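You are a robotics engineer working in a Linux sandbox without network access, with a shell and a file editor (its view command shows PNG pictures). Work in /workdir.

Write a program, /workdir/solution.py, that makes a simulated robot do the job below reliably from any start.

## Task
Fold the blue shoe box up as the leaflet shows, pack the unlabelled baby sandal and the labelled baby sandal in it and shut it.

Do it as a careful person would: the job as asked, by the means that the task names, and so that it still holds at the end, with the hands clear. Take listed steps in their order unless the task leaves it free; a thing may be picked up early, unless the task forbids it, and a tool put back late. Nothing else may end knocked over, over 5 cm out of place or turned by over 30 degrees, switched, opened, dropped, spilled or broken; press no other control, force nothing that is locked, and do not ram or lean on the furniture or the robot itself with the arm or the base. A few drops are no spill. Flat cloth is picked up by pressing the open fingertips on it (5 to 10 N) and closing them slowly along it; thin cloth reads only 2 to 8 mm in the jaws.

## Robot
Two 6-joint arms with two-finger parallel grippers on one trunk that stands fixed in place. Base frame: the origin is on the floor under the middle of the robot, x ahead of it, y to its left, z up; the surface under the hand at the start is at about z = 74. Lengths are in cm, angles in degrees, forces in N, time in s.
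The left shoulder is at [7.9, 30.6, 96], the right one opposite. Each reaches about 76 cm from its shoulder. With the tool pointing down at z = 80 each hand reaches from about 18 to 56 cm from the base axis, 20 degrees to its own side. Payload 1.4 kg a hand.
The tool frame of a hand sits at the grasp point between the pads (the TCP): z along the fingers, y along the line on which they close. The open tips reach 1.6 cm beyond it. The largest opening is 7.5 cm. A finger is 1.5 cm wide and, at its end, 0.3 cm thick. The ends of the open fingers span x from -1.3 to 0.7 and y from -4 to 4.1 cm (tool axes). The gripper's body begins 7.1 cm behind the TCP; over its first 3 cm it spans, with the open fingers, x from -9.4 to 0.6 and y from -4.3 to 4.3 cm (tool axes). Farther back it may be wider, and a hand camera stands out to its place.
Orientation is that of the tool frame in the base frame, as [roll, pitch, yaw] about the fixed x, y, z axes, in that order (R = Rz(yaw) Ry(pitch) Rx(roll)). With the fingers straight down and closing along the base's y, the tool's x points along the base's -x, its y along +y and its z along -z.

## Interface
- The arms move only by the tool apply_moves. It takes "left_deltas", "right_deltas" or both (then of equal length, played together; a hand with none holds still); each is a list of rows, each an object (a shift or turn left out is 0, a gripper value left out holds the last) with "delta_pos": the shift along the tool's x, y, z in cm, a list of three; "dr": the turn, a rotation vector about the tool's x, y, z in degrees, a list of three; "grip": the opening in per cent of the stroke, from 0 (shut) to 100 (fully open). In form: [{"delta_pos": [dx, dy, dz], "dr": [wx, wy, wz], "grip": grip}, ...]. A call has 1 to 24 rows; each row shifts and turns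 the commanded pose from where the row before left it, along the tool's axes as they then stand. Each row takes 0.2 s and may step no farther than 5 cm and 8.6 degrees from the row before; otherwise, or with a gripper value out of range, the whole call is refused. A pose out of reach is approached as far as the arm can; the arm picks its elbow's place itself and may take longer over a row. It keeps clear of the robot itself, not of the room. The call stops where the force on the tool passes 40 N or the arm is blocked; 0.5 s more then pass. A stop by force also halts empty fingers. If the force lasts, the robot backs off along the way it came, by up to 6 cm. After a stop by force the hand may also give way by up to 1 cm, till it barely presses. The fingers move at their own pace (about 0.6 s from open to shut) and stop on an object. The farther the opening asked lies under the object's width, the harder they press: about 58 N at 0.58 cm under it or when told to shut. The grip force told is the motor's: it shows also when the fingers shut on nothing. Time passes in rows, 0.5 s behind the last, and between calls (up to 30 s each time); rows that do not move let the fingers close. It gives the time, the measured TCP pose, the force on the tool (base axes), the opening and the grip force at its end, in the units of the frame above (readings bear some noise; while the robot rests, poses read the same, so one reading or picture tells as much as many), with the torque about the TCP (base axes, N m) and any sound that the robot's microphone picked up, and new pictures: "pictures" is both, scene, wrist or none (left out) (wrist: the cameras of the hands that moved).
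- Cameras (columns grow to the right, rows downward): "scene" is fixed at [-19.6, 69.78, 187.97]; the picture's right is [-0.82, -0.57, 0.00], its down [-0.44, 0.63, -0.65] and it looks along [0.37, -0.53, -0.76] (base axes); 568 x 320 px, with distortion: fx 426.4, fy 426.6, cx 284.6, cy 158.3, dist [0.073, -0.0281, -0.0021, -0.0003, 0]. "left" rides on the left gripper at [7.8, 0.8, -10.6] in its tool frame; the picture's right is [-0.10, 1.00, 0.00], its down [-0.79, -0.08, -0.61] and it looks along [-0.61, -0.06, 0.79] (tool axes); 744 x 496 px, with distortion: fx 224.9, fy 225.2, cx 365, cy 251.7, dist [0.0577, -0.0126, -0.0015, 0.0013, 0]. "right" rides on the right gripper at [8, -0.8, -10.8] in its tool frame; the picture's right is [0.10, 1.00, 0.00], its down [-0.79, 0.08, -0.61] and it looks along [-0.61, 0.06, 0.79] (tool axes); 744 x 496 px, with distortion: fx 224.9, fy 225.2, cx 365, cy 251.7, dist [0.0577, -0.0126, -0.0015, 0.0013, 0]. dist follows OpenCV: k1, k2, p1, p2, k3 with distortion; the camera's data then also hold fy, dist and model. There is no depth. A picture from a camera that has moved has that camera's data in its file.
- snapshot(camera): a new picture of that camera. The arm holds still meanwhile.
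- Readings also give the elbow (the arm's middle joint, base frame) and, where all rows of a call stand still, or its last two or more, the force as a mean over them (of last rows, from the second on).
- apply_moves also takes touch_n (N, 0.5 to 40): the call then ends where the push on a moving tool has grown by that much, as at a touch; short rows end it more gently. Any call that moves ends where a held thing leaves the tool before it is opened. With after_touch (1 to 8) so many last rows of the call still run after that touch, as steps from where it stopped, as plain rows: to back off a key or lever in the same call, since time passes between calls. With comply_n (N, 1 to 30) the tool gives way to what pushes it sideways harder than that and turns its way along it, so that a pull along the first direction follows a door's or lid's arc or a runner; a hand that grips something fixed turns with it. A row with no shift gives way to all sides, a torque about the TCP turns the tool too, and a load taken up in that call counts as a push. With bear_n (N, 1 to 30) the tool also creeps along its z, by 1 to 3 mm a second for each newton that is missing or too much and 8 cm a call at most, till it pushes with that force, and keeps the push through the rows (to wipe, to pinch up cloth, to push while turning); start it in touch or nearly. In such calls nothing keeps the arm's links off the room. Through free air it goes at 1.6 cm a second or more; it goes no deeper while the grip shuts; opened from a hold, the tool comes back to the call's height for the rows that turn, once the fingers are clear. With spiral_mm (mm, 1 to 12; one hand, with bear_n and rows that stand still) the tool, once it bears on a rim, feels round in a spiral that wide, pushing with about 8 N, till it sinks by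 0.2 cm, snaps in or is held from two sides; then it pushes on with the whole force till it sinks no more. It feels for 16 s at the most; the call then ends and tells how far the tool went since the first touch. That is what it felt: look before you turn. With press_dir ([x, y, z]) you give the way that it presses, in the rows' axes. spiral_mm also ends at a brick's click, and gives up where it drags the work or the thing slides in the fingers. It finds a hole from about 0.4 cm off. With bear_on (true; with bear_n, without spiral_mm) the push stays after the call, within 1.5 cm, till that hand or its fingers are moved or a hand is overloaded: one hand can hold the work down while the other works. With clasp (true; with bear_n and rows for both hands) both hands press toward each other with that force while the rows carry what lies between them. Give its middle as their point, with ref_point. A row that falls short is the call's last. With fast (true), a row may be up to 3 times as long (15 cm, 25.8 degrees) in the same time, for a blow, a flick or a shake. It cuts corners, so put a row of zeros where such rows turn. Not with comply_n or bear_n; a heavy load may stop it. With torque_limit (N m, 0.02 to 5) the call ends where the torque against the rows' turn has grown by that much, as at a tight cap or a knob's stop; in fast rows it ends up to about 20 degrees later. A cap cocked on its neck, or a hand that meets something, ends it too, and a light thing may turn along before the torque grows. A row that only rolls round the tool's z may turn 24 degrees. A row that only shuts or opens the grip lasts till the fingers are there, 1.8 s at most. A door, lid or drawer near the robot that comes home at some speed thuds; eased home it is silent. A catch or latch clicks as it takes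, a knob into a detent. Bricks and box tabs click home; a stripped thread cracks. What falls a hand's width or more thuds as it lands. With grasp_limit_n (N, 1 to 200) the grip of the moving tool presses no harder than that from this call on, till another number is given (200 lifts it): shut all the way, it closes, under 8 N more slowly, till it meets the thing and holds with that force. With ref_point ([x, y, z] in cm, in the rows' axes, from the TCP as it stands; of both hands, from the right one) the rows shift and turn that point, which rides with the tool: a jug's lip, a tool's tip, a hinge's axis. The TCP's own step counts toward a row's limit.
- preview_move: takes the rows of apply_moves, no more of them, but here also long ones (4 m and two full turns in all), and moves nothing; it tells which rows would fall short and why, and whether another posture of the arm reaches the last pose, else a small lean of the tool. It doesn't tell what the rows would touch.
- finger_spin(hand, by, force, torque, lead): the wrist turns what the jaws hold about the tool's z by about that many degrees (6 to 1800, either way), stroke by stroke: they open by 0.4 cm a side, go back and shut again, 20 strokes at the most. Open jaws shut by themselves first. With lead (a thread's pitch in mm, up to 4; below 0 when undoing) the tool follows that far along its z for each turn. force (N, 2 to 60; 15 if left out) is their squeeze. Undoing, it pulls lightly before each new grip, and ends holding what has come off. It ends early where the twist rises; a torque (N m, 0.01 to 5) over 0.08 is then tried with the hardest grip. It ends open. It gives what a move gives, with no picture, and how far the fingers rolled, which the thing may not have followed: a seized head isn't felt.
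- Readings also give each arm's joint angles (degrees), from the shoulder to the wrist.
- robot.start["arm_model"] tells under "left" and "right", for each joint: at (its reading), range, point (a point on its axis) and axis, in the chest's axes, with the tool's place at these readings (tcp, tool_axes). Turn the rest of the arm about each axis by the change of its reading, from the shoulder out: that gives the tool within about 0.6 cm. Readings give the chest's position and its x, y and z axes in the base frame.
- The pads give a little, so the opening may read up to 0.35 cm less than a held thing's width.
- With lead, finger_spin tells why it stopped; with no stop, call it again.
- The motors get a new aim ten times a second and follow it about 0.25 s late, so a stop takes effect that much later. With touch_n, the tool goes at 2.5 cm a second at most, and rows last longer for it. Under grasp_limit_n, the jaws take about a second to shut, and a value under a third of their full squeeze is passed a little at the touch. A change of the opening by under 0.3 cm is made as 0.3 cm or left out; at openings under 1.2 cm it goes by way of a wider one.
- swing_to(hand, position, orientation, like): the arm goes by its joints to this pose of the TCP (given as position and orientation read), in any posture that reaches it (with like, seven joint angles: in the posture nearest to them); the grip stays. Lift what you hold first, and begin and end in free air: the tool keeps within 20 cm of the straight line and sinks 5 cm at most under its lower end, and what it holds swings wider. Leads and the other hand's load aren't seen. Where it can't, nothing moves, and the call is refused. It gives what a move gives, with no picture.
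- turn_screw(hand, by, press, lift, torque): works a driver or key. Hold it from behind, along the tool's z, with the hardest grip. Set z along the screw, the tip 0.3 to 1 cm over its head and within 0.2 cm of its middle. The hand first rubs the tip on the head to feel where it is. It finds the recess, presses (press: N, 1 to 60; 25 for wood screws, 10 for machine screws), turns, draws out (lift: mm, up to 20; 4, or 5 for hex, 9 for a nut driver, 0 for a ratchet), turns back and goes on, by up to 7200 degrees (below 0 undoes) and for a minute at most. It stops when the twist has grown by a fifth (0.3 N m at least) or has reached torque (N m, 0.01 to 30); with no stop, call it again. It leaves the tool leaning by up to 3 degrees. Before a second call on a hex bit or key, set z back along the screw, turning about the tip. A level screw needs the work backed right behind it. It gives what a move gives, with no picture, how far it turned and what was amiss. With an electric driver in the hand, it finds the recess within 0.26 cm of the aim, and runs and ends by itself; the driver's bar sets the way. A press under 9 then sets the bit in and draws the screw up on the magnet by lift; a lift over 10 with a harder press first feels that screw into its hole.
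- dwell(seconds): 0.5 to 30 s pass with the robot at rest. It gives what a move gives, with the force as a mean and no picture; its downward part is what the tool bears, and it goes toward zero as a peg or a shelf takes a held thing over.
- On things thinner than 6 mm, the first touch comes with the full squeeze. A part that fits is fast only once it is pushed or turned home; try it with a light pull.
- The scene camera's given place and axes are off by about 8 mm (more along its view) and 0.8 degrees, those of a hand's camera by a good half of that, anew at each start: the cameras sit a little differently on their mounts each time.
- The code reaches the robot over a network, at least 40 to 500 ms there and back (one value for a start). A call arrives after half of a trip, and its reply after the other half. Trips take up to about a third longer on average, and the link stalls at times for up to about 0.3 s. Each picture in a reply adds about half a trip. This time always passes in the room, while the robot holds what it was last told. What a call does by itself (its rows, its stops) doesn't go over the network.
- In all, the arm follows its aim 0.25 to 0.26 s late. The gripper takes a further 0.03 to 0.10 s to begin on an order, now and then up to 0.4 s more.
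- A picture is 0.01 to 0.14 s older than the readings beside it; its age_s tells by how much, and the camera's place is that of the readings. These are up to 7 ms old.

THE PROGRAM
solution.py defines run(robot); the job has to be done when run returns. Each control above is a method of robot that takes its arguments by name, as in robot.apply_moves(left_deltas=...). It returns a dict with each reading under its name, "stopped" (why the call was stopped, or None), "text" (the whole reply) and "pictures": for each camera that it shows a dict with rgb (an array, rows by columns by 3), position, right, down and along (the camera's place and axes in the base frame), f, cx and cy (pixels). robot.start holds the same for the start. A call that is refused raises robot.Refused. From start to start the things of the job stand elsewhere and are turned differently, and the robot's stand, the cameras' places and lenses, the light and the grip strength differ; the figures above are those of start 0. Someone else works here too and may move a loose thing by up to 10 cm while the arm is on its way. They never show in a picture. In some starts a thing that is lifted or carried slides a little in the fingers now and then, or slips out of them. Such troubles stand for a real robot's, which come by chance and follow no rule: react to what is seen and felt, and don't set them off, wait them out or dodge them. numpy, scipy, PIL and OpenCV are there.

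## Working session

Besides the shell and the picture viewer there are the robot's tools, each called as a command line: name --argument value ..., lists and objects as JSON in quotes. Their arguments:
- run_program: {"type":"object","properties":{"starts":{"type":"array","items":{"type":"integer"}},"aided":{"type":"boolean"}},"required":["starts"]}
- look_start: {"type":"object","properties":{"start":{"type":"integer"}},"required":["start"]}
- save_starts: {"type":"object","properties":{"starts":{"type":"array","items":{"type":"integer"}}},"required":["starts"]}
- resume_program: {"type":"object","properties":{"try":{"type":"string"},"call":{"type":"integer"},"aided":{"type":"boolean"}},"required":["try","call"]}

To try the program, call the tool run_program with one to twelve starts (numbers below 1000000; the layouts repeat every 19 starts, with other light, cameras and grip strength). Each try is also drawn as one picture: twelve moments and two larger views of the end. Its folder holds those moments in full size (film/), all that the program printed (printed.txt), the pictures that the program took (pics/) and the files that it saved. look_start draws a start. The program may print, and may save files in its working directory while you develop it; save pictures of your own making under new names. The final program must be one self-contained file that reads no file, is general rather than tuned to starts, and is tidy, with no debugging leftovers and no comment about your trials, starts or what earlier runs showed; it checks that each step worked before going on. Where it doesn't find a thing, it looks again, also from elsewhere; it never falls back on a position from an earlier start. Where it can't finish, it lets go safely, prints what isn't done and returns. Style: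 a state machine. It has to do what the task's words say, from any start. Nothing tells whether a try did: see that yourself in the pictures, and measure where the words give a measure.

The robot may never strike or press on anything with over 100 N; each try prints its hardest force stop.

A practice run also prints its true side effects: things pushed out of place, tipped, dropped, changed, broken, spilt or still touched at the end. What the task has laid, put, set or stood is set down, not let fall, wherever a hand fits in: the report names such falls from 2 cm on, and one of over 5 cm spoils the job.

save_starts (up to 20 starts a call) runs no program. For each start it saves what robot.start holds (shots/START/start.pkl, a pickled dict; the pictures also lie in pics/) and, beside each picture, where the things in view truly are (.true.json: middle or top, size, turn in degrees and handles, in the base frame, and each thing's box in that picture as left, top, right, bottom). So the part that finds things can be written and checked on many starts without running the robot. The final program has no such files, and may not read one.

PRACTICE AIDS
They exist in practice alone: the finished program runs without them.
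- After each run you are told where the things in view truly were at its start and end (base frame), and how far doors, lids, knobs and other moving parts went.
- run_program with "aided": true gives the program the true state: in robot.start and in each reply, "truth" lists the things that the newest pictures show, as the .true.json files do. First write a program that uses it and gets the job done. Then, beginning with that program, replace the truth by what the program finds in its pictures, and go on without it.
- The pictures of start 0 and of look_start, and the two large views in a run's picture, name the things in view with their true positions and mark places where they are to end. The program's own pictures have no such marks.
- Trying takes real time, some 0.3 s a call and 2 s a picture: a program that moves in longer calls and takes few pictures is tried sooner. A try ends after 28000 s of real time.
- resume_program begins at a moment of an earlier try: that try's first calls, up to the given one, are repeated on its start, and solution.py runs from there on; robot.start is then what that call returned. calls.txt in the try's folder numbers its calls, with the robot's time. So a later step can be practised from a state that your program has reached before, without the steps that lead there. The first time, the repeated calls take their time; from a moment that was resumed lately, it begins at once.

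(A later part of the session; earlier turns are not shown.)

```bash
cd /workdir; cat s/c_model.py s/d_fit.py
```

```text
# ---------------------------------------------------------------- cameras

class Camera:
    def __init__(self, p, R, lens, size):
        self.p, self.R, self.lens, self.size = p, R, lens, size

    @classmethod
    def of(cls, shot):
        lens = vec(shot['f'], shot['fy'], shot['cx'], shot['cy'], *shot['dist'])
        R = np.column_stack([shot['right'], shot['down'], shot['along']])
        return cls(vec(*shot['position']), R, lens, shot['rgb'].shape[1::-1])

    def mirrored(self):
        lens = self.lens.copy()
        lens[2], lens[7] = self.size[0] - 1 - lens[2], -lens[7]
        return Camera(FLIP @ self.p, FLIP @ self.R * vec(-1, 1, 1), lens, self.size)

    def moved(self, change):
        return Camera(self.p + change[:3], from_rotvec(change[3:6]) @ self.R, self.lens, self.size)

    def on(self, p, R):
        """This camera, carried by a frame with the pose p, R."""
        return Camera(p + R @ self.p, R @ self.R, self.lens, self.size)

    def within(self, p, R):
        """This camera, expressed in a frame with the pose p, R."""
        return self.on(-R.T @ p, R.T)

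    def project(self, points):
        fx, fy, cx, cy, k1, k2, p1, p2, k3 = self.lens
        local = (points - self.p) @ self.R
        x, y = np.moveaxis(local[..., :2] / np.maximum(local[..., 2:], 1e-3), -1, 0)
        r2 = np.minimum(x * x + y * y, 4.5)
        gain = 1 + r2 * (k1 + r2 * (k2 + r2 * k3))
        return np.stack([(x * gain + 2 * p1 * x * y + p2 * (r2 + 2 * x * x)) * fx + cx,
                         (y * gain + 2 * p2 * x * y + p1 * (r2 + 2 * y * y)) * fy + cy], -1)

    def rays(self, pixels):
        fx, fy, cx, cy = self.lens[:4]
        matrix = np.array([[fx, 0, cx], [0, fy, cy], [0, 0, 1]])
        flat = cv2.undistortPointsIter(np.asarray(pixels, float).reshape(-1, 1, 2), matrix,
                                       self.lens[4:], None, None, (3, 30, 1e-7)).reshape(-1, 2)
        return np.column_stack([flat, np.ones(len(flat))]) @ self.R.T


# ---------------------------------------------------------------- the box

CARD = 0.17


def both_halves(*corners):
    return list(corners) + [(-x, y) for x, y in corners[::-1]]


def make_panels():
    """Name: (parent, outward direction, corners) on the flat blank; the hinge is at corner 0."""
    panels = {
        'base': (None, None, both_halves((8.62, -9.05), (8.62, 9.06))),
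        'front wall': ('base', (0, -1), both_halves((8.6, -9.05), (8.6, -15.7))),
        'wall top': ('front wall', (0, -1), both_halves((8.35, -15.7), (8.35, -16.3))),
        'inner wall': ('wall top', (0, -1), both_halves((8.35, -16.3), (8.0, -22.8))),
        'back wall': ('base', (0, 1), both_halves((8.6, 9.06), (8.6, 15.72))),
        'lid': ('back wall', (0, 1), both_halves((8.23, 15.72), (8.23, 32.98))),
        'flap': ('lid', (0, 1), both_halves((7.9, 32.98), (6.7, 38.9)))}
    side = [(8.62, -8.73), (15.3, -8.73), (15.3, 8.73), (8.62, 8.73)]
    ear = [(8.9, 8.76), (15.2, 8.76), (15.2, 12.95), (14.35, 14.76), (8.9, 14.76)]
    wing = [(8.23, 16.15), (9.4, 16.45), (10.6, 17.3), (11.8, 18.6), (13.0, 20.4), (14.2, 22.7),
            (14.2, 30.2), (8.23, 32.6)]
    for name, sx in (('near', -1), ('far', 1)):
        panels[name + ' side'] = ('base', (sx, 0), [(sx * x, y) for x, y in side])
        panels[name + ' wing'] = ('lid', (sx, 0), [(sx * x, y) for x, y in wing])
        for end, sy in (('front', -1), ('back', 1)):
            panels['%s %s ear' % (name, end)] = (name + ' side', (0, sy),
                                                 [(sx * x, sy * y) for x, y in ear])
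    return panels


class Panel:
    def __init__(self, parent, out, corners):
        self.parent = parent
        self.corners = np.column_stack([corners, np.zeros(len(corners))])
        self.hinge = self.corners[0]
        self.out = vec(*out, 0) if parent else None
        self.axis = np.cross(self.out, UP) if parent else None
        sides = np.roll(self.corners, -1, 0) - self.corners
        lengths = np.linalg.norm(sides, axis=1)
        normals = np.cross(sides / lengths[:, None], UP)
        self.normals = normals * np.sign(normals[0] @ (self.hinge - self.corners.mean(0)))
        self.limits = (self.normals * self.corners).sum(1)
        marks = [(corner + side * part, normal)
                 for corner, side, normal, length in zip(self.corners, sides, self.normals, lengths)
                 if length > 1.1 for part in sweep(0.4, length - 0.4, 0.6) / length]
        self.rim, self.rim_normals = map(np.array, zip(*marks))

    def distances(self, frame, origin, rays):
        """How many ray lengths from the origin each ray meets this panel, if at all."""
        p, R = frame
        origin, rays = R.T @ (origin - p), rays @ R
        far = -origin[2] / (rays[:, 2] + 1e-12)
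        inside = ((origin + rays * far[:, None]) @ self.normals.T <= self.limits).all(1)
        return np.where(inside & (far > 0), far, np.inf)


PANELS = {name: Panel(*spec) for name, spec in make_panels().items()}
HINGES = list(PANELS)[1:]


def panel_frames(angles):
    """The pose of each panel in the box frame."""
    frames = {'base': (UP * CARD / 2, np.eye(3))}
    for name in HINGES:
        panel = PANELS[name]
        p, R = frames[panel.parent]
        turn = from_rotvec(panel.axis * angles[name])
        frames[name] = p + R @ (panel.hinge - turn @ panel.hinge), R @ turn
    return frames


def carries(hinge, name):
    return name is not None and (name == hinge or carries(hinge, PANELS[name].parent))


class Box:
    """Where the box stands and how far each hinge is folded."""

    def __init__(self, x, y, yaw, table):
        self.origin, self.yaw = vec(x, y, table), yaw
        self.angles = dict.fromkeys(HINGES, 0.0)

    @property
    def axes(self):
        return rot_z(self.yaw)

    def at(self, *place):
        return self.origin + self.axes @ np.ravel(place)

    def local(self, p):
        return self.axes.T @ (p - self.origin)

    def on_panel(self, name, x, y, angles=None):
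        """Where a point of the flat blank is now, and the axes of its panel."""
        p, R = panel_frames({**self.angles, **(angles or {})})[name]
        return self.at(p + R @ vec(x, y, 0)), self.axes @ R


# ---------------------------------------------------------------- seeing the box

def colour_levels(rgb):
    """How much bluer than red each pixel is, plainly and relative to its brightness."""
    red, blue = rgb[..., 0].astype(np.float32), rgb[..., 2].astype(np.float32)
    return blue - red, (blue - red) / (blue + red + 12)


def sample(image, pixels):
    pixels = pixels.astype(np.float32)
    return cv2.remap(image, pixels[..., 0], pixels[..., 1], cv2.INTER_LINEAR,
                     borderMode=cv2.BORDER_CONSTANT, borderValue=np.nan)


def nearest_card(frames, origin, rays):
    return np.min([PANELS[name].distances(frame, origin, rays)
                   for name, frame in frames.items()], 0)


def rim_points(camera, name, frame):
    """A panel's rim as the camera sees it, with the way across the rim at each point."""
    (p, R), panel = frame, PANELS[name]
    points, outs = p + panel.rim @ R.T, panel.rim_normals @ R.T
    across = np.cross(points - camera.p, np.cross(outs, R[:, 2]))
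    across *= (np.sign((across * outs).sum(1)) / (np.linalg.norm(across, axis=1) + 1e-9))[:, None]
    return points + np.outer(np.sign(across @ R[:, 2]), R[:, 2]) * CARD / 2, across


def image_normals(camera, points, across):
    along = camera.project(points + 0.01 * np.cross(across, points - camera.p) / 20)
    pixels = camera.project(points)
    normals = (along - pixels)[:, ::-1] * vec(1, -1)
    normals /= np.linalg.norm(normals, axis=1, keepdims=True) + 1e-12
    sense = np.sign(((camera.project(points + 0.01 * across) - pixels) * normals).sum(1))
    return pixels, normals * sense[:, None]


def silhouette(camera, frames):
    """The rim points that have no card behind them, their way out and their panels."""
    rims = [rim_points(camera, name, frame) for name, frame in frames.items()]
    points, across = (np.vstack(part) for part in zip(*rims))
    owners = np.repeat(list(frames), [len(rim[0]) for rim in rims])
    rays = points - camera.p
    beside = rays + across * 0.02 * np.linalg.norm(rays, axis=1, keepdims=True)
    free = np.isinf(nearest_card(frames, camera.p, beside)) & (rays @ camera.R[:, 2] > 3)
    return points[free], across[free], owners[free]


def find_edges(levels, pixels, normals, reach):
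    """How far along each normal the blue ends on the table, and whether it does."""
    steps, gap = np.arange(-reach - 4, reach + 4.01, 0.5), 6
    plain, ratio = (sample(level, pixels[:, None] + steps[:, None] * normals[:, None])
                    for level in levels)
    crossing = (ratio[:, :-2 * gap] > 0.25) & (ratio[:, 2 * gap:] < -0.15)
    drop = np.nan_to_num(plain[:, gap - 2:-gap - 2] - plain[:, gap + 2:2 - gap]) * crossing
    drop *= np.exp(-0.5 * (steps[gap:-gap] / (0.8 * reach)) ** 2)
    best, rows = drop.argmax(1), np.arange(len(drop))
    window = plain[rows[:, None], best[:, None] + np.arange(2 * gap + 1)]
    share = np.clip((window - window[:, -1:]) / (window[:, :1] - window[:, -1:] + 1e-6), 0, 1)
    offsets = steps[best] + 0.5 * (share.sum(1) - 0.5)
    return offsets, (drop[rows, best] > 8) & np.isfinite(offsets)


class Fit:
    """Camera pose and hinge angles that lay the box's silhouette on a picture.

    The camera is in the box frame; `spread` is the covariance of its shift and turn.
    """

    def __init__(self, rgb, camera, angles, spread, slack, reaches):
        levels = colour_levels(rgb)
        prior = np.diag([0] * 6 + [slack.get(name, 0.3) ** -2 for name in HINGES])
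        prior[:6, :6] = np.linalg.inv(spread)
        self.change, self.count, self.error = np.zeros(len(prior)), 0, np.inf
        for reach in (*reaches, None):
            self.camera = camera.moved(self.change)
            self.angles = {name: angles[name] + more for name, more in zip(HINGES, self.change[6:])}
            if reach:
                self.refine(levels, prior, reach)

    def refine(self, levels, prior, reach):
        camera, frames = self.camera, panel_frames(self.angles)
        points, across, owners = silhouette(camera, frames)
        pixels, normals = image_normals(camera, points, across)
        offsets, found = find_edges(levels, pixels, normals, reach)
        self.count = found.sum()
        if self.count < 10:
            return
        points, pixels, normals = points[found], pixels[found], normals[found]
        offsets, owners = offsets[found], owners[found]
        slope = np.column_stack([((camera.project(points + 1e-3 * e) - pixels) * normals).sum(1)
                                 for e in np.eye(3)]) / 1e-3
        columns = [-slope, -np.radians(np.cross(points - camera.p, slope))]
        for name in HINGES:
            (p, R), panel = frames[name], PANELS[name]
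            motion = np.radians(np.cross(R @ panel.axis, points - p - R @ panel.hinge))
            columns.append((motion * slope).sum(1)
                           * np.isin(owners, [n for n in PANELS if carries(name, n)]))
        jacobian, scale, step = np.column_stack(columns), max(reach / 5, 0.6), 0 * self.change
        for _ in range(4):
            misses = jacobian @ step - offsets
            weights = 1 / (scale ** 2 + misses ** 2)
            self.sureness = jacobian.T @ (jacobian * weights[:, None]) + prior
            step = step - np.linalg.solve(self.sureness, jacobian.T @ (weights * misses)
                                          + prior @ (self.change + step))
        self.change = self.change + step
        self.error = np.sqrt(np.minimum((jacobian @ step - offsets) ** 2, 4).mean())


# ---------------------------------------------------------------- calibrating the arms

OPEN_TIPS = np.array([[0.7, 3.9, 1.45], [0.7, -3.9, 1.45]])


def find_fingertip(bright, guess):
    """The pixel of a dark fingertip's point near the guess, or None."""
    x0, y0 = int(guess[0]) - 24, int(guess[1]) - 24
    patch = cv2.GaussianBlur(bright[y0:y0 + 48, x0:x0 + 48].astype(np.float32), (0, 0), 0.6)
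    patch = cv2.resize(patch, None, fx=4, fy=4, interpolation=cv2.INTER_CUBIC)
    dark = np.percentile(patch[-24:], 12)
    behind = cv2.dilate(cv2.medianBlur(np.clip(patch, 0, 255).astype(np.uint8), 9),
                        np.ones((25, 25)))
    mask = patch < dark + np.maximum(0.5 * (behind - dark), 14)
    count, labels, stats, _ = cv2.connectedComponentsWithStats(mask.astype(np.uint8))
    rising = [k for k in range(1, count) if stats[k, 1] + stats[k, 3] == 192 and stats[k, 4] > 500]
    if not rising:
        return None
    finger = max(rising, key=lambda k: stats[k, 4])
    top = stats[finger, 1]
    columns = np.nonzero(labels[top + 4:top + 24] == finger)[1]
    if not (8 < top < 160 and 200 < len(columns) < 900):
        return None
    return vec(x0 + (columns.mean() + 0.5) / 4 - 0.5, y0 + top / 4 - 0.5)


class Calibration:
    """Finds joint offsets, camera mounts and the table's height from views of the flat blank."""

    LIKELY = vec(1.2, 3, 3, 3.5, 2, 3.5, 0.45, 0.45, 0.45, 0.45, 0.45, 0.45)
    VIEW_NOISE = np.diag(vec(0.15, 0.15, 0.12, 0.25, 0.25, 0.17) ** 2)

    def __init__(self, arms):
        self.errors = {hand: np.zeros(12) for hand in SIDE}
        self.mounts, self.brightest, self.views, self.places, self.table = {}, {}, [], [], 74.0
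        for hand in SIDE:
            rgb, camera = arms.seen(arms.robot.start['pictures'][arms.real(hand)])
            start = arms.reflect(read_pose(arms.robot.start, arms.real(hand)))
            self.mounts[hand], self.brightest[hand] = camera.within(*start), rgb.max(2)

    def camera(self, hand, joints, errors=None):
        errors = self.errors[hand] if errors is None else errors
        return self.mounts[hand].moved(errors[6:]).on(*forward(hand, joints + errors[:6]))

    def add_view(self, hand, joints, rgb):
        """Takes in a view of the blank at its latest place, made with open jaws."""
        x, y, yaw = self.places[-1]
        camera = self.camera(hand, joints).within(vec(x, y, self.table), rot_z(yaw))
        fit = Fit(rgb, camera, dict.fromkeys(HINGES, 0), np.diag(vec(3, 3, 3, 8, 8, 8) ** 2), {},
                  (40, 30, 20, 14, 8, 5, 3, 3))
        self.brightest[hand] = np.maximum(self.brightest[hand], rgb.max(2))
        good = fit.count > 70 and fit.error < 0.9
        if good:
            spread = 4 * np.linalg.inv(fit.sureness)[:6, :6] + self.VIEW_NOISE
            self.views.append((hand, joints, len(self.places) - 1, fit.camera,
                               np.linalg.inv(np.linalg.cholesky(spread))))
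        return good

    def solve(self):
        tips = {hand: [find_fingertip(self.brightest[hand], pixel)
                       for pixel in self.mounts[hand].project(OPEN_TIPS)] for hand in SIDE}

        def unpack(values):
            return dict(zip(SIDE, values[:24].reshape(2, 12))), values[24], values[25:].reshape(-1, 3)

        def misses(values):
            errors, table, places = unpack(values)
            parts = [[(table - 74) / 0.3], ((places - self.places) / vec(10, 10, 30)).ravel()]
            for hand in SIDE:
                expected = self.mounts[hand].moved(errors[hand][6:]).project(OPEN_TIPS)
                parts += [errors[hand] / self.LIKELY]
                parts += [(a - b) / 0.4 for a, b in zip(expected, tips[hand]) if b is not None]
            for hand, joints, index, seen, weight in self.views:
                x, y, yaw = places[index]
                camera = self.camera(hand, joints, errors[hand]).within(vec(x, y, table), rot_z(yaw))
                parts.append(weight @ np.r_[camera.p - seen.p, to_rotvec(camera.R @ seen.R.T)])
            return np.concatenate(parts)

        guess = np.r_[self.errors['left'], self.errors['right'], self.table, np.ravel(self.places)]
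        best = least_squares(misses, guess, loss='soft_l1', f_scale=2, max_nfev=15)
        self.errors, self.table, places = unpack(best.x)
        self.places = list(places)
```

```bash
cd /workdir; cat s/f_job.py s/z_dev.py mk.py m1.py lg.sh
```

```text
# ---------------------------------------------------------------- the job

HOME = {hand: vec(30, 40 * side, 92) for hand, side in SIDE.items()}
WORK_PLACE = vec(38.2, -12.5, 0)
FINGER = 0.3  # thickness of a fingertip


class Fold(NamedTuple):
    """How a panel is raised: open jaws push it with a pad, shut jaws with their outside."""
    panel: str
    hand: str
    station: float  # along the hinge
    length: float  # from the hinge to the edge
    stance: tuple  # heading, tilt and lean of the tool; it leans with its tips toward the hinge
    opening: float

    def point(self, opening):
        if not self.stance[2]:
            return TIP + vec(0.5, 0, 0)
        return TIP + np.sign(self.stance[2]) * vec(0, -opening / 2 if opening else FINGER, 0)


class Job:
    def __init__(self, robot):
        self.arms = Arms(robot)
        self.calibration = self.box = None

    # ------------------------------------------------------------ looking

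    def view(self, hand):
        rgb, _ = self.arms.picture(hand)
        return rgb, self.calibration.camera(hand, self.arms.joints(hand))

    def survey(self):
        """Calibrates both arms on the flat blank."""
        arms, calibration = self.arms, self.calibration
        x, y, yaw = calibration.places[-1]
        blank = Box(x, y, yaw, calibration.table)
        for hand in SIDE:
            for along, height, tilt, roll in ((8, 19, 5, 0), (8, 12, 20, 60), (0, 10, 10, -60),
                                              (16, 10, 0, 10)):
                p = blank.at(0, along, height)
                away = rot_z(outward(hand, p))[:, 0]
                R = facing(outward(hand, p), tilt) @ rot_z(-roll)
                p = p + 7 * away
                while p[0] > 54 or joint_margin(inverse(hand, p - R @ TIP, R)) < 7:
                    p = p - away
                arms.travel(hand, p, R, grip=7.5, rest=2)
                calibration.add_view(hand, arms.joints(hand), arms.picture(hand)[0])
            self.go_home(hand)
        calibration.solve()
        arms.offset = {hand: calibration.errors[hand][:6] for hand in SIDE}
        self.box = Box(*calibration.places[-1], calibration.table)

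    def look(self, hand, hinges=()):
        """Updates the box's place, and the angles of these hinges, from a new picture."""
        box = self.box
        rgb, camera = self.view(hand)
        before = camera.within(box.origin, box.axes)
        swing = np.r_[np.radians(np.cross(UP, before.p)), UP] * 4
        spread = np.diag(vec(1.5, 1.5, 0.3, 0.5, 0.5, 0.1) ** 2) + np.outer(swing, swing)
        fit = Fit(rgb, before, box.angles, spread, {name: 2 for name in HINGES if box.angles[name]},
                  (20, 14, 8, 5, 3, 3))
        if fit.count < 40 or fit.error > 1.1:
            return False
        tip = self.arms.at(hand)
        local = fit.camera.p + fit.camera.R @ camera.R.T @ (tip - camera.p)
        box.yaw -= fit.change[5]
        box.origin[:2] = (tip - box.axes @ local)[:2]
        box.angles = fit.angles
        return fit

    # ------------------------------------------------------------ moving about

    def level(self, height):
        return self.box.origin[2] + height

    def go_home(self, hand):
        self.arms.travel(hand, HOME[hand], DOWN, height=88)

    def pose(self, hand, p, heading, tilt=0, lean=0):
        """Tool axes with a heading in the box frame, tilted further where the reach needs it."""
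        return within_reach(hand, p, facing(self.box.yaw + heading, tilt, lean))

    def hover(self, hand, x, y, z, heading, tilt=0, lean=0, **options):
        p = self.box.at(x, y, z)
        self.arms.travel(hand, p, self.pose(hand, p, heading, tilt, lean), height=self.level(9),
                         **options)

    def hold(self, hand, x, y, heading, force, tilt=0, lean=0):
        """Presses the shut fingers on card that lies on the table."""
        arms, p = self.arms, self.box.at(x, y, CARD)
        R = self.pose(hand, p, heading, tilt, lean)
        arms.travel(hand, p - 4 * R[:, 2], R, height=self.level(9), grip=0)
        arms.follow(hand, [(p - 2 * R[:, 2], R), (p, R), (p, R, -2 * UP), (p, R, -force / 2 * UP),
                           (p, R, -force * UP)], rest=2)
        self.held = hand, p, R

    def release(self):
        hand, p, R = self.held
        self.arms.follow(hand, [(p, R, -4 * UP), (p, R), (p + 2 * UP, R), (p + 5 * UP, R)])

    def slide(self, goal):
        """Drags the flat blank to a place with the fingertips of both hands."""
        arms, box = self.arms, self.box
        spots = {'left': vec(-3, 22, CARD), 'right': vec(-3, -12, CARD)}
        start = np.r_[box.origin[:2], box.yaw]

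        def stop(hand, part, force=None):
            x, y, yaw = start + (goal - start) * part
            p = vec(x, y, box.origin[2]) + rot_z(yaw) @ spots[hand]
            return p, within_reach(hand, p, facing(outward(hand, p) / 2, 10), margin=14), force

        for hand in SIDE:
            p, R, _ = stop(hand, 0)
            arms.travel(hand, p + 3 * UP, R, height=self.level(9), grip=0)
        ways = {hand: stop(hand, 1)[0] - stop(hand, 0)[0] for hand in SIDE}
        pulls = {hand: 3 * way / max(np.linalg.norm(way), 1) for hand, way in ways.items()}
        parts = sweep(0, 1, 1.2 / max(*map(np.linalg.norm, ways.values()), 1))
        plan = [(0, 0, 0), (0, 3, 0), (0, 5, 0), (0, 5, 0)] + [(part, 5, 1) for part in parts]
        arms.play({hand: [arms.order(hand, TIP, *stop(hand, part, pull * pulls[hand] - press * UP))
                          for part, press, pull in plan] for hand in SIDE}, rest=2)
        for hand in SIDE:
            self.note('slid', hand)
        lifts = {hand: (arms.at(hand), arms.axes(hand)) for hand in SIDE}
        arms.play({hand: [arms.order(hand, TIP, p, R, -3 * UP)]
                   + [arms.order(hand, TIP, p + z * UP, R) for z in (0, 1.5, 4, 8, 11)]
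                   for hand, (p, R) in lifts.items()}, rest=2)
        near, far = lifts['right'][0], lifts['left'][0]
        box.yaw = bearing(far - near) - 90
        box.origin[:2] = (near - box.axes @ spots['right'])[:2]

    def place_blank(self):
        for _ in range(6):
            self.look('right')
            miss = np.r_[self.box.origin[:2], self.box.yaw] - WORK_PLACE
            if np.all(abs(miss) < (0.7, 1.2, 2)):
                return
            self.slide(WORK_PLACE)
        raise Trouble('the blank does not slide to where it can be folded')

    # ------------------------------------------------------------ folding

    def arc(self, fold):
        """A flat panel's hinge point at the fold's station, and its direction at any angle."""
        panel = PANELS[fold.panel]
        foot = panel.hinge * abs(panel.out) + fold.station * abs(panel.axis)
        return (self.box.at(foot + UP * CARD),
                lambda angle: self.box.axes @ from_rotvec(panel.axis * angle) @ panel.out)

    def pry(self, fold, R):
        """Carries a panel's edge up on a fingertip by friction; tells whether it stayed on."""
        arms, angle = self.arms, self.box.angles[fold.panel]
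        hand, length, point = fold.hand, fold.length, fold.point(fold.opening)
        hinge, way = self.arc(fold)
        out, force = way(0), 8 if angle < 6 else 5
        under = UP * np.clip(length * way(angle)[2], 0, 1.2)
        edge = hinge + way(angle) * length - under
        bear = -2 * UP if angle < 10 else 0 * UP
        arms.travel(hand, edge + 1.1 * out + 3 * UP, R, point, self.level(9), grip=fold.opening)
        arms.follow(hand, [(edge + 1.1 * out + 1.5 * UP, R), (edge + 1.1 * out, R),
                           (edge + 1.1 * out, R, 1.3 * bear)], point, rest=1)
        arms.line(hand, edge, R, point, force=0.8 * bear - force * out, step=1.2, rest=2)
        self.note('pushed', hand, point)
        top = max(42, angle + 10)
        arms.follow(hand, [(hinge + way(a) * length - under, R,
                            -way(0.6 * max(a - 12, 0)) * force * (1 - a / 160))
                           for a in (angle + 2, angle + 5, *sweep(angle + 10, top, 6))], point)
        self.note('pried', hand, point)
        return np.linalg.norm(arms.at(hand, point) + under - hinge) > length - 1.2, top

    def crease(self, fold, R, first):
        """Folds a panel that leans on the fingertip far over, so that it stays upright."""
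        arms, opening = self.arms, min(fold.opening, 3)
        hinge, way = self.arc(fold)
        stops, point = [], fold.point(opening)
        for a in sweep(first + 6, 140, 8):
            done = min((a - first) / 30, 1)
            stops.append((hinge + way(a) * (fold.length + (4.6 - fold.length) * done), R,
                          way(a + 90) * 2.5 * done - way(a / 2) * 4 * (1 - done)))
        arms.follow(fold.hand, stops, point, grip=opening)
        arms.wait(4)
        self.note('creased', fold.hand, point)
        arms.follow(fold.hand, [(hinge + way(a) * r, R) for a, r in
                                ((125, 4.6), (110, 4.6), (95, 5.3), (85, 7), (82, 9))], point)

    def stand_up(self, fold):
        """Folds a panel that lies on the table till it stays upright."""
        arms, box, hand = self.arms, self.box, fold.hand
        for _ in range(10):
            hinge, way = self.arc(fold)
            R = self.pose(hand, hinge + way(0) * (fold.length + 1), *fold.stance)
            above = hinge + way(0) * (fold.length - 2) + 11 * UP
            arms.travel(hand, above, within_reach(hand, above, R), rest=2)
            self.look(hand, [fold.panel])
            if box.angles[fold.panel] > 68:
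                return
            caught, angle = self.pry(fold, R)
            if caught:
                self.crease(fold, R, angle)
            else:
                arms.line(hand, arms.at(hand) + 5 * UP, R)
        raise Trouble('the %s does not stay up' % fold.panel)

    def fold_sides(self):
        self.hold('left', 4, 7, -15, 16, 3, -22)
        self.stand_up(Fold('near side', 'right', -6.5, 6.7, (90, 0, -6), 7.5))
        self.release()
        self.hover('right', 5, -18, 11, 0, grip=0)
        self.hold('left', -3.5, 7, -10, 16, 24, -22)
        self.stand_up(Fold('far side', 'right', -6.5, 6.7, (-90, 0, -8), 0))
        self.release()

    def turn_ear(self, name):
        """Pinches an ear from above and turns it far in about its upright hinge."""
        arms, box, panel = self.arms, self.box, PANELS[name]
        side, sx, sy = panel.parent, *np.sign(panel.hinge[:2])

        def grip(angle, lean, height=4.3):
            p, R = box.on_panel(name, sx * (8.62 + height), sy * 12.5, {name: angle, side: lean})
            return p, facing(bearing(R @ panel.out * -sx))

        for _ in range(4):
            first = max(box.angles[name], 12)
            p, R = grip(first, 90)
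            arms.travel('right', p + 6 * UP, R, height=self.level(10), grip=4, rest=2)
            self.look('right', [name])
            if box.angles[name] > 65:
                return
            first = max(box.angles[name], 12)
            p, R = grip(box.angles[name], box.angles[side], 5.5)[0] - 1.2 * UP, grip(first, 90)[1]
            arms.follow('right', [(p + 4 * UP, R), (p + 2 * UP, R), (p, R)], rest=1)
            arms.follow('right', [grip(first, 88)], grip=0, rest=3)
            self.note('pinched', 'right')
            arms.follow('right', [grip(a, 88) for a in sweep(first, 136, 8)])
            arms.wait(4)
            self.note('turned', 'right')
            arms.follow('right', [grip(a, 88) for a in sweep(130, 85, 8)])
            p, R = grip(85, 85)
            arms.follow('right', [(p, R), (p, R), (p + 2 * UP, R), (p + 5 * UP, R)], grip=4)
            box.angles[name] = 78
        raise Trouble('the %s does not stay in' % name)

    def fold_ears(self):
        self.hold('left', 0, 26, -15, 12, 10, -20)
        for name in ('near front ear', 'far front ear', 'far back ear', 'near back ear'):
            self.turn_ear(name)
        self.release()

# ---------------------------------------------------------------- development only
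import pickle, base64, sys, traceback
np.set_printoptions(precision=1, suppress=True, linewidth=170)
_LOG = open('log.txt', 'w')
def log(*a):
    _LOG.write(' '.join(str(x) for x in a) + '\n'); _LOG.flush()
def fmt(v): return '(' + ' '.join('%.1f' % x for x in v) + ')'
def short(k): return ''.join(w[0] for w in k.split()).upper() if k not in ('far wing', 'flap') else {'far wing': 'FWi', 'flap': 'FL'}[k]
def fang(A): return ' '.join('%s=%.0f' % (short(k), v) for k, v in A.items() if abs(v) > 1.9)
class Spy:
    def __init__(s, robot):
        s.r = robot; s.start = robot.start; s.Refused = robot.Refused; s.things = {}; s.n = 0; s.pics = 0; s.absorb(robot.start)
    def absorb(s, r):
        s.last = r
        for t in r.get('truth', []): s.things[t['name']] = t
        if r.get('stopped') or any('reach' in k for k in r): log('!! STOP', r['time'], r['stopped'], [str(r[k])[-120:] for k in r if 'reach' in k]); s.stops = getattr(s, '__dict__').get('stops', 0) + 1
        if s.__dict__.get('stops', 0) > 3: raise RuntimeError('too many stops')
        for k in r:
            if 'sound' in k or 'heard' in k: log('!! SOUND', r['time'], k, r[k])
        return r
    def __getattr__(s, name):
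        def call(**k):
            s.n += 1
            return s.absorb(getattr(s.r, name)(**k))
        return call
class Dev(Job):
    use_truth = True
    def true_angles(s):
        A = {}
        for n, t in s.arms.robot.things.items():
            if 'now' in t and 'shoe box' in n:
                n = n.replace('blue shoe box ', '').replace('lid ', '')
                a, b = ('far', 'near') if s.arms.mirrored else ('near', 'far')
                A[n.replace('left', a).replace('right', b)] = t['now']
        return A
    def true_box(s):
        b = s.arms.robot.things.get('blue shoe box')
        if b is None: return None
        x, y, z = b['centre']
        return vec(x, -y, wrap(180 - b['yaw']), b['tilt']) if s.arms.mirrored else vec(x, y, b['yaw'], b['tilt'])
    def note(s, tag, hand=None, point=TIP):
        a = s.arms; t = s.true_box(); o = ['##', tag, a.reply['time']]
        if hand:
            p, R = a.true_pose(hand, a.sent[hand])
            o += ['tip', fmt(s.box.local(a.at(hand, point))), 'lag', fmt(s.box.axes.T @ (p + R @ point - a.at(hand, point))), 'w', a.width[hand]]
        log(*o, '' if t is None else fmt(t), fang(s.true_angles()))
    def view(s, hand):
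        rgb, camera = Job.view(s, hand)
        if not DRY:
            s.k = getattr(s, 'k', 0) + 1
            pickle.dump(dict(hand=hand, rgb=rgb, cam=camera.__dict__, box=s.box and dict(s.box.__dict__), true=s.true_box(), angles=s.true_angles(), things=s.arms.robot.things,
                             pose={h: (s.arms.at(h, 0 * TIP), s.arms.axes(h), s.arms.width[h]) for h in SIDE}, hinges=getattr(s, 'asked', ()), time=s.arms.reply['time']), open('view%03d.pkl' % s.k, 'wb'))
        return rgb, camera
    def look(s, hand, hinges=()):
        s.asked = hinges
        if DRY:
            for n in hinges: s.box.angles[n] = DRY(s, n)
            return True
        if s.use_truth:
            s.arms.picture('scene') if s.scene else None
            s.box.angles.update({k: v if abs(v) > 1 else 0 for k, v in s.true_angles().items()})
        fit = Job.look(s, hand, hinges); t = s.true_box(); T = s.true_angles()
        log('look', s.k, hand[0], s.arms.reply['time'], fit and (int(fit.count), round(float(fit.error), 2)), 'off', fit and fmt(fit.change[2:5]), 'box', fmt([*s.box.origin[:2], s.box.yaw]), '' if t is None else 'err ' + fmt(np.r_[s.box.origin[:2], s.box.yaw] - t[:3]),
            fang({k: v for k, v in s.box.angles.items() if k in hinges}), '| dA', fang({k: s.box.angles[k] - T[k] for k in T}))
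        if s.use_truth: s.box.angles.update({k: v if abs(v) > 1 else 0 for k, v in T.items()})
        return fit
    scene = False
    def save(s, name):
        if DRY: return
        c = dict(s.calibration.__dict__, brightest=None, views=None, mounts={h: m.__dict__ for h, m in s.calibration.mounts.items()})
        rest = {k: v for k, v in s.__dict__.items() if k not in ('arms', 'calibration', 'box')}
        pickle.dump(dict(arms={k: v for k, v in s.arms.__dict__.items() if k in ('mirrored', 'offset', 'shift', 'sent')}, cal=c, box=s.box.__dict__, rest=rest, things=s.arms.robot.things, time=s.arms.reply['time']), open(name + '.ck', 'wb'))
        log('CHECKPOINT', name, s.arms.reply['time'])
    def load(s, d):
        s.arms.__dict__.update(d['arms']); s.arms.take(s.arms.robot.start); s.__dict__.update(d['rest'])
        s.arms.robot.things = {**d['things'], **s.arms.robot.things}
        s.calibration = Calibration.__new__(Calibration); s.calibration.__dict__.update(d['cal'])
        s.calibration.mounts = {h: Camera(**m) for h, m in d['cal']['mounts'].items()}
        s.box = Box(0, 0, 0, 74); s.box.__dict__.update(d['box'])
    def truth_start(s):
        s.calibration = Calibration(s.arms); s.calibration.places.append(s.true_box()[:3])
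        for h in SIDE: s.arms.swing(h, HOME[h], DOWN)
        if DRY: s.box = Box(*s.true_box()[:3], 74); return
        s.survey(); log('calib', len(s.calibration.views), s.calibration.errors, s.calibration.table, s.calibration.places)
DRY = None
def run(robot):
    j = Dev(Spy(robot)); globals()['JOB'] = j
    if STATE: j.load(pickle.loads(base64.b64decode(STATE)))
    try: main(j)
    except Exception:
        log('!! EXC', traceback.format_exc()[-600:])
        if DRY: raise
import sys,base64,pickle,glob,re
# mk.py 'python body of main(j)' [run checkpoint]
body=sys.argv[1]; state='None'
if body.endswith('.py'): body=open(body).read()
else: body='def main(j):\n'+''.join('    '+l+'\n' for l in body.split('\n'))
if len(sys.argv)>2:
    run,name=sys.argv[2:4]; run=glob.glob(f'runs/{run}*')[0]; b=open(f'{run}/{name}.ck','rb').read(); state=repr(base64.b64encode(b).decode()); t=pickle.loads(b)['time']
    print(run,[l.strip() for l in open(f'{run}/calls.txt') if abs(float(l.split()[1])-t)<0.06])
open('solution.py','w').write(''.join(open(f).read() for f in sorted(glob.glob('s/[a-z]_*.py')))+f'STATE={state}\n'+body)
def main(j):
    j.place_blank(); j.save("placed")
    j.fold_sides(); j.save("sides")
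    j.fold_ears(); j.save("ears")
#!/bin/bash
d=$(ls -dt runs/*/ | head -1); echo $d; date +%T; grep -E "${1:-.}" $d/log.txt | cut -c1-${2:-260}
```

```bash
cd /workdir; cat m2.py dry.py hopt.py h2.py src/geo0.py mont.py; ls runs; ls src
```

```text
def main(j):
    a=j.arms; box=j.box
    j.hold('left',3,5,-70,18,22,-12)
    for name,L,st,stance,w,N in [('near side',6.7,0,(90,0,l),7.5,N) for l,N in ((-6,3),(-6,4.5),(-3,3),(-3,4.5),(-12,3),(-12,4.5))]+[('inner wall',6.5,0,s,w,N) for s,w,N in (((0,0,8),0,3),((0,0,8),0,4.5),((0,0,1),0,3),((0,0,1),0,4.5),((0,0,14),0,4),((-90,12,0),0,4))]:
        f=Fold(name,'right',st,L,stance,w); pt=f.point(w)
        hinge,way=j.arc(f); out=way(0); R=j.pose('right',hinge+8*out,*f.stance)
        p=hinge+out*6+8*UP; a.travel('right',p,within_reach('right',p,R,pt),pt,rest=2,grip=w); j.look('right'); hinge,way=j.arc(f); edge=hinge+out*L; o=[]
        a.follow('right',[(edge+.9*out+2*UP,R),(edge+.9*out,R),(edge+.9*out,R,-6*UP)],pt,rest=2)
        if not DRY: z=a.at('right',pt)[2]-edge[2]; edge=edge+z*UP; hinge=hinge+z*UP
        down=3
        a.follow('right',[(edge+.9*out,R,-down*UP),(edge+.4*out,R,-down*UP-1.5*out),(edge,R,-down*UP-3*out),(edge,R,-down*UP-4.5*out),(edge,R,-down*UP-4.5*out),(edge,R,-down*UP-N*out)],pt,rest=1)
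        p0=a.at('right',pt); o.append('%.2f %.2f|'%((p0-edge)@out,p0[2]-edge[2]))
        for x in (0,4,7,10,14):
            a.follow('right',[(hinge+way(x)*L,R,-N*out)],pt); p=a.at('right',pt); T=j.true_angles(); A=T[name]+(T['wall top']+2*T['front wall'] if 'wall' in name else 0)
            o.append('%.2f/%.2f/%.2f'%((p-p0)@out,p[2]-edge[2],L*np.sin(np.radians(A))))
            if (p-p0)@out<-1.2: break
        log('##',stance,N,*o,fmt(j.true_box()[:3]))
        a.follow('right',[(hinge+way(12)*L,R,-2*out),(hinge+way(12)*(L+.3),R),(hinge+way(12)*(L+.8)+2*UP,R)],pt)
import sys,os,pickle,numpy as np,base64,warnings
from scipy.spatial.transform import Rotation as Rot
warnings.simplefilter('ignore')
os.makedirs('/tmp/dry',exist_ok=True); src=open('/workdir/solution.py').read(); os.chdir('/tmp/dry')
G={}; exec(compile(src,'/workdir/solution.py','exec'),G); st=int(sys.argv[1]) if len(sys.argv)>1 else 15
LIM=float(sys.argv[2]) if len(sys.argv)>2 else 1.5
sys.path.insert(0,'/workdir'); from tr import truth
import dev as D
SEQ={}
def dry_angle(j,n):
    k=SEQ[n]=SEQ.get(n,-1)+1
    seq=[0,78]
    return seq[min(k,len(seq)-1)]
G['DRY']=dry_angle
A=G['Arms']; order=A.order
def noforce(s,hand,point,p,R,force=None):
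    order(s,hand,point,p,R,force); return order(s,hand,point,p,R)
A.order=noforce
def where():
    f=sys._getframe(); o=[]
    while f:
        if f.f_code.co_filename.endswith('solution.py') and isinstance(f.f_locals.get('self'),G['Job']): o.append(f.f_code.co_name+':'+str(f.f_lineno)+(' '+str(f.f_locals['name']) if 'name' in f.f_locals and not o else ''))
        f=f.f_back
    return ' < '.join(o[:3])
class Mock:
    class Refused(Exception): pass
    def __init__(s):
        s.start=pickle.load(open(f'/workdir/shots/{st}/start.pkl','rb')); s.start['truth']=list(truth(st).values()); s.t=0; s.n=0
        s.P={h:(np.array(s.start[h+'_position']),D.rpy(s.start[h+'_orientation'])) for h in ('left','right')}; s.w={'left':7.5,'right':7.5}
        if G.get('STATE'):
            d=pickle.loads(base64.b64decode(G['STATE'])); s.P=dict(d['arms']['sent']); s.start['truth']=list(d['things'].values()); s.start=s.reply()
    def reply(s):
        r=dict(s.start); s.t+=.6; s.n+=1; r['time']=round(s.t,1)
        for h,(p,R) in s.P.items():
            r[h+'_position']=list(p); r[h+'_orientation']=list(Rot.from_matrix(R).as_euler('xyz',degrees=True)); r[h+'_width']=s.w[h]
        return r
    def swing_to(s,hand,position,orientation): s.P[hand]=(np.array(position),D.rpy(orientation)); return s.reply()
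    def snapshot(s,camera): return s.reply()
    def dwell(s,seconds): s.t+=seconds; return s.reply()
    def apply_moves(s,**k):
        worst=(9,); body=99; low=99; mq=99; a=G['JOB'].arms
        N=max(len(k.get(h+'_deltas',[])) for h in s.P); assert N<=24
        for i in range(N):
            for h in s.P:
                if h+'_deltas' not in k: continue
                r=k[h+'_deltas'][i]; p,R=s.P[h]; d=np.array(r.get('delta_pos',[0,0,0.])); w=np.array(r.get('dr',[0,0,0.]))
                assert np.linalg.norm(d)<=5 and np.linalg.norm(w)<=8.6,(d,w)
                s.P[h]=(p+R@d,R@Rot.from_rotvec(np.radians(w)).as_matrix()); s.w[h]=r.get('grip',s.w[h]/.075)*.075
                mq=min(mq,G['joint_margin'](G['inverse'](h,*s.P[h])))
            if i%2==0 or i==N-1:
                S={h:D.arm_skin(h,*(s.P[h] if a.mirrored else a.true_pose(h,s.P[h])),s.w[h]) for h in s.P}
                worst=min(worst,D.gap(*S.values())+(i,))
                for h in S:
                    if h+'_deltas' in k:
                        X,I=S[h]; m=(I<9)&(X[:,2]<84.5)
                        if m.any(): body=min(body,X[m,0].min())
                        low=min(low,X[(I>3)|(I==1)|(I==3),2].min())
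        o=[]
        if worst[0]<LIM: o.append(f'hands {float(worst[0])} {worst[1:]}')
        if body<17.3: o.append(f'body x={body:.1f}')
        if low<76: o.append(f'low z={low:.1f}')
        if mq<3: o.append(f'joint {mq:.1f}')
        if o: print(where(),'|',*o)
        s.t+=.2*N
        return s.reply()
m=Mock()
try: G['run'](m); print('dry ok',m.n,'calls',round(m.t),'s')
except Exception:
    import traceback; print(traceback.format_exc()[-900:])
# offline search for holder poses
import sys,glob,numpy as np,itertools
import dev as D
from scipy.spatial import cKDTree
for f in sorted(glob.glob('s/[a-e]_*.py')): exec(open(f).read())
C=Box(37.5,-12.5,0,74)
def cloud(hand,stops,w=0):
    return np.vstack([D.arm_skin(hand,p-R@pt,R,w)[0] for p,R,pt in stops])
def card(states,skip=()):
    out=[]
    for A in states:
        F=panel_frames({**C.angles,**A})
        for n,(p,R) in F.items():
            P=PANELS[n]; g=np.array([[x,y,0] for x in np.arange(-15.3,15.4,.6) for y in np.arange(-23,39,.6)]); g=np.vstack([g[(g@P.normals.T<=P.limits).all(1)],P.rim])
            X=g@R.T+p; out.append(X[X[:,2]>.8]+C.origin)
    return np.vstack(out)
def fold_stops(hand,name,station,L,heading,tilt,lean,pt,top=140):
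    P=PANELS[name]; H=C.at(P.hinge*abs(P.out)+station*abs(P.axis)); way=lambda a: from_rotvec(P.axis*a)@P.out
    R=within_reach(hand,H+way(0)*(L+2),facing(heading,tilt,lean)); print(name,'margin',joint_margin(inverse(hand,H+way(0)*(L+1.3)-R@pt,R)).round(),joint_margin(inverse(hand,H+way(top)*4.8-R@pt,R)).round(),'toolz',R[:,2].round(2))
    return [(H+way(a)*r,R,pt) for a,r in ((0,L+1.3),(45,L),(75,4.8),(105,4.8),(top,4.8),(78,9))]+[(H+way(0)*L+10*UP,R,pt)]
def search(hand,other,cards,xs,ys,heads,tilts=(0,10,20,30),leans=(-15,0,15),show=6):
    T=cKDTree(other); K=cKDTree(cards); res=[]
    for x,y,h,t,l in itertools.product(xs,ys,heads,tilts,leans):
        p=C.at(x,y,.17); R=facing(h,t,l); mq=joint_margin(inverse(hand,p-R@TIP,R)); mq=min(mq,joint_margin(inverse(hand,p+9*UP-R@TIP,R)))
        if mq<7: continue
        X,I=D.arm_skin(hand,p-R@TIP,R,0); X=X[::2]
        g=min(T.query(X,distance_upper_bound=5)[0].min(),5); k=min(K.query(X,distance_upper_bound=5)[0].min(),5)
        low=X[(I[::2]!=0)&(I[::2]!=2),2].min()-74
        res.append((min(g,3.5)+min(k,2.5)+min(low,2)-.02*np.hypot(t,l),x,y,h,t,l,round(g,1),round(k,1),round(mq)))
    for r in sorted(res,reverse=True)[:show]: print('   x,y,head,tilt,lean',r[1:6],'hand',r[6],'card',r[7],'margin',r[8])
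if __name__=='__main__':
    sw=lambda n,base={}:[{**base,n:a} for a in (30,60,90,110,135)]
    o=cloud('right',fold_stops('right','near side',-6,6.7,90,0,-6,vec(0,-.3,1.6)))
    search('left',o,card(sw('near side')),(0,2,4),(2,4,6),(-70,-50,-30,-10))
    o=cloud('right',fold_stops('right','far side',-6,6.7,0,9,0,vec(.5,0,1.6)))
    search('left',o,card(sw('far side',{'near side':80})),(-4,-2,0),(2,4,6),(-90,-70,-50,-30,-10))
    S={'near side':80,'far side':80,**{n:80 for n in HINGES if 'ear' in n.split()}}
    st=fold_stops('right','front wall',0,13.75,0,0,6,vec(0,.3,1.6),top=90)
    st+=[(C.at(0,y,z),facing(0),TIP) for y,z in ((-5,10),(-6,6),(-9,3))]
    search('left',cloud('right',st),card([S]),(-3,0,3),(0,2,4),(-70,-50,-30,-10,10))
    S.update({'front wall':90,'wall top':90,'inner wall':90,'near side':90,'far side':90})
    o=cloud('left',fold_stops('left','near wing',27,6,-90,0,6,vec(0,.3,1.6)))
    search('right',o,card(sw('near wing',S)),(0,2,4),(17.5,19.5,22),(-10,10,30,50,70))
    S['near wing']=80
    o=cloud('left',fold_stops('left','far wing',27,6,0,9,0,vec(.5,0,1.6)))
    search('right',o,card(sw('far wing',S)),(-4,-2,0),(17.5,19.5,22),(-10,10,30,50,70,90))
    S['far wing']=80
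    o=cloud('left',fold_stops('left','flap',0,5.9,0,0,-6,vec(0,-.3,1.6)))
    search('right',o,card(sw('flap',S)),(-2,0,2),(18,20,22),(-10,10,30,50,70,90))
from hopt import *
C.origin[0]=38.2
sw=lambda n,base={}:[{**base,n:a} for a in (30,60,90,110,135)]
o=cloud('right',fold_stops('right','far side',-6.5,6.7,-90,0,-8,vec(0,-.3,1.6)))
search('left',o,card(sw('far side',{'near side':80})),(-5,-3,0),(5,7),(-70,-50,-30,-10),leans=(-25,-15,0),show=4)
S={'near side':90,'far side':90,**{n:80 for n in HINGES if 'ear' in n.split()},'front wall':90,'wall top':90,'inner wall':90}
o=cloud('left',fold_stops('left','near wing',28.5,6,-90,0,6,vec(0,-1.5,1.6)),3)
search('right',o,card(sw('near wing',S)),(2,4,6),(17.5,19.5),(-10,10,30,50,70),leans=(0,15,25),show=4)
S['near wing']=80
for head,tilt,lean,pt in ((90,0,8,vec(0,.3,1.6)),(-90,0,-8,vec(0,-.3,1.6)),(0,9,0,vec(.5,0,1.6))):
    o=cloud('left',fold_stops('left','far wing',28.5,6,head,tilt,lean,pt))
    search('right',o,card(sw('far wing',S)),(-4,-2,0),(17.5,19.5),(-10,10,30,50,70,90),leans=(0,15,25),show=3)
from scipy.spatial import ConvexHull
def boxpts(x,y,z): return np.array([[a,b,c] for a in x for b in y for c in z],float)
def cyl(a,b,r,n=10):
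    a,b=V(*a),V(*b); d=unit(b-a); u=unit(np.cross(d,[.3,.5,.8])); v=np.cross(d,u)
    return np.array([e+r*(np.cos(t)*u+np.sin(t)*v) for e in (a,b) for t in np.arange(n)*2*np.pi/n])
def finger_parts(w):
    out=[]
    for s in (1,-1):
        lower=[(.6,0,1.6),(-.7,0,1.6),(.6,.3,1.6),(-.7,.3,1.6),(.6,0,-3.2),(.6,1.7,-3.2),(-4.8,0,-3.2),(-4.8,1.7,-3.2)]
        upper=[(.6,0,-3.2),(.6,1.7,-3.2),(-4.8,0,-3.2),(-4.8,1.7,-3.2),(.6,0,-6.3),(.6,2.5,-6.3),(-9.6,0,-6.3),(-9.6,2.5,-6.3),(-9.6,0,-5.7),(-9.6,2.5,-5.7)]
        out+=[(np.array(P)+V(0,w/2,0))*V(1,s,1) for P in (lower,upper)]
    return out
def hand_parts(h,w):
    k=SIDE[h]
    return finger_parts(w)+[boxpts((-9.6,.6),(-4.5,4.5),(-8,-6.3)),cyl((-4.4,0,-8),(-4.4,0,-19.5),3),boxpts((-9.2,-7),(-2.5,2.5),(-10,-8)),
        boxpts((-2,9),(.8*k-.4,.8*k+.4),(-12.2,-11.4)),boxpts((7,11.5),(.8*k-2.3,.8*k+2.3),(-14,-9.5))]
def arm_parts(h,p,R,w):
    q=ik(h,p,R); P=fk(h,q,True)[2]; A=rz(q[0])@ry(q[1]+q[2]+q[3]-180)
    return [X@R.T+p for X in hand_parts(h,w)]+[cyl(P[3]+A@V(3,0,0),P[3]+A@V(8.5,0,0),2.9),cyl(P[2]-A@V(0,4,0),P[2]+A@V(0,4,0),3.2),cyl(P[2],P[3]+A@V(5,0,0),2.5),cyl(P[1],P[2],3)]
def draw_parts(im,c,parts,col=(0,255,255),sc=1):
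    for X in parts:
        H=ConvexHull(X)
        for i,(s,nb) in enumerate(zip(H.simplices,H.neighbors)):
            for k in range(3):
                if H.equations[i,:3]@H.equations[nb[k],:3]<.999:
                    a,b=X[s[(k+1)%3]],X[s[(k+2)%3]]; P=a+np.linspace(0,1,8)[:,None]*(b-a)
                    if ((P-c['p'])@c['R'][:,2]).min()>1: cv2.polylines(im,[np.round((project(c,P)+.5)*sc-.5).astype(np.int32)],False,col,1,cv2.LINE_AA)
from scipy.spatial import cKDTree
def skin(X,step=.7):
    H=ConvexHull(X); out=[]
    for s in H.simplices:
        a,b,c=X[s]; n=int(max(np.linalg.norm(b-a),np.linalg.norm(c-a),np.linalg.norm(c-b))/step)+1
        out+=[a+(b-a)*i/n+(c-a)*j/n for i in range(n+1) for j in range(n+1-i)]
    out=np.array(out); return out[np.unique(np.round(out/step*1.5),axis=0,return_index=True)[1]]
_SK={}
PART=['f1lo','f1up','f2lo','f2up','plate','cyl','bump','stalk','cam','phi','q5','link','fore']
def arm_skin(h,p,R,w):
    key=(h,round(w,1))
    if key not in _SK:
        S=[skin(X) for X in hand_parts(h,w)]; _SK[key]=(np.vstack(S),np.concatenate([[i]*len(s) for i,s in enumerate(S)]))
    if 'arm' not in _SK: _SK['arm']=[skin(X,1) for X in (cyl((3,0,-7.4),(9.2,0,-7.4),3),cyl((0,-4,0),(0,4,0),3.2),cyl((0,0,0),(5,0,-7.4),2.5),cyl((0,0,0),(-24.5,0,-6),3))]
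    q=ik(h,p,R); P=fk(h,q,True)[2]; A=rz(q[0])@ry(q[1]+q[2]+q[3]-180); F=rz(q[0])@ry(q[1]+q[2]-90)
    S=[X@(A if i<3 else F).T+P[2] for i,X in enumerate(_SK['arm'])]
    return np.vstack([_SK[key][0]@R.T+p]+S),np.concatenate([_SK[key][1]]+[[9+i]*len(s) for i,s in enumerate(S)])
def gap(a,b):
    d,j=cKDTree(a[0]).query(b[0],distance_upper_bound=9); i=d.argmin()
    return (round(d[i],1),PART[a[1][j[i]]],PART[b[1][i]]) if d[i]<9 else (9,'','')
import cv2, numpy as np,glob,sys,os
# mont.py [run|-] cols scale crop(x0,y0,x1,y1|-) files-substrings...
run=sys.argv[1]; run=max(glob.glob('runs/*/'),key=os.path.getmtime) if run=='-' else f'runs/{run}/'
cols=int(sys.argv[2]); sc=float(sys.argv[3]); crop=None if sys.argv[4]=='-' else list(map(int,sys.argv[4].split(',')))
F=sorted(f for f in glob.glob(run+'pics/*.png') if not os.path.basename(f).startswith('000'))
sel=[]
for a in sys.argv[5:]:
    if ':' in a:
        k,i,j=a.split(':'); sel+=[f for f in F if k in os.path.basename(f)][int(i) if i else None:int(j) if j else None]
    else: sel+=[f for f in F if a in os.path.basename(f)]
ims=[]
for f in sel:
    im=cv2.imread(f)
    if 'scene' in f: im=cv2.resize(im,(744,419),interpolation=cv2.INTER_CUBIC); im=np.vstack([im,np.zeros((77,744,3),np.uint8)])
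    else: im=cv2.rotate(im,cv2.ROTATE_180)
    if crop: im=im[crop[1]:crop[3],crop[0]:crop[2]]
    im=(255*(im/255.)**0.8).astype(np.uint8)
    im=cv2.resize(im,None,fx=sc,fy=sc,interpolation=cv2.INTER_AREA if sc<1 else cv2.INTER_CUBIC); cv2.putText(im,os.path.basename(f)[:-4],(4,14),0,.5,(0,255,255),1); ims.append(im)
while len(ims)%cols: ims.append(ims[0]*0)
cv2.imwrite('v/a.png',np.vstack([np.hstack(ims[i:i+cols]) for i in range(0,len(ims),cols)]))
002_start2
003_start4
004_start4
005_start15
006_start13
006_start15
007_start15
008_start15
009_start15
010_start15
011_start15
012_start15
013_start15
014_start15
015_start15
016_start15
017_start15
018_start15
019_start15
020_start15
021_start15
022_start15
023_start15
024_start15
025_start15
026_start15
027_start15
cal0.py
cam0.py
e1.py
e2.py
e3.py
e4.py
e5.py
fit0.py
geo0.py
lib0.py
```

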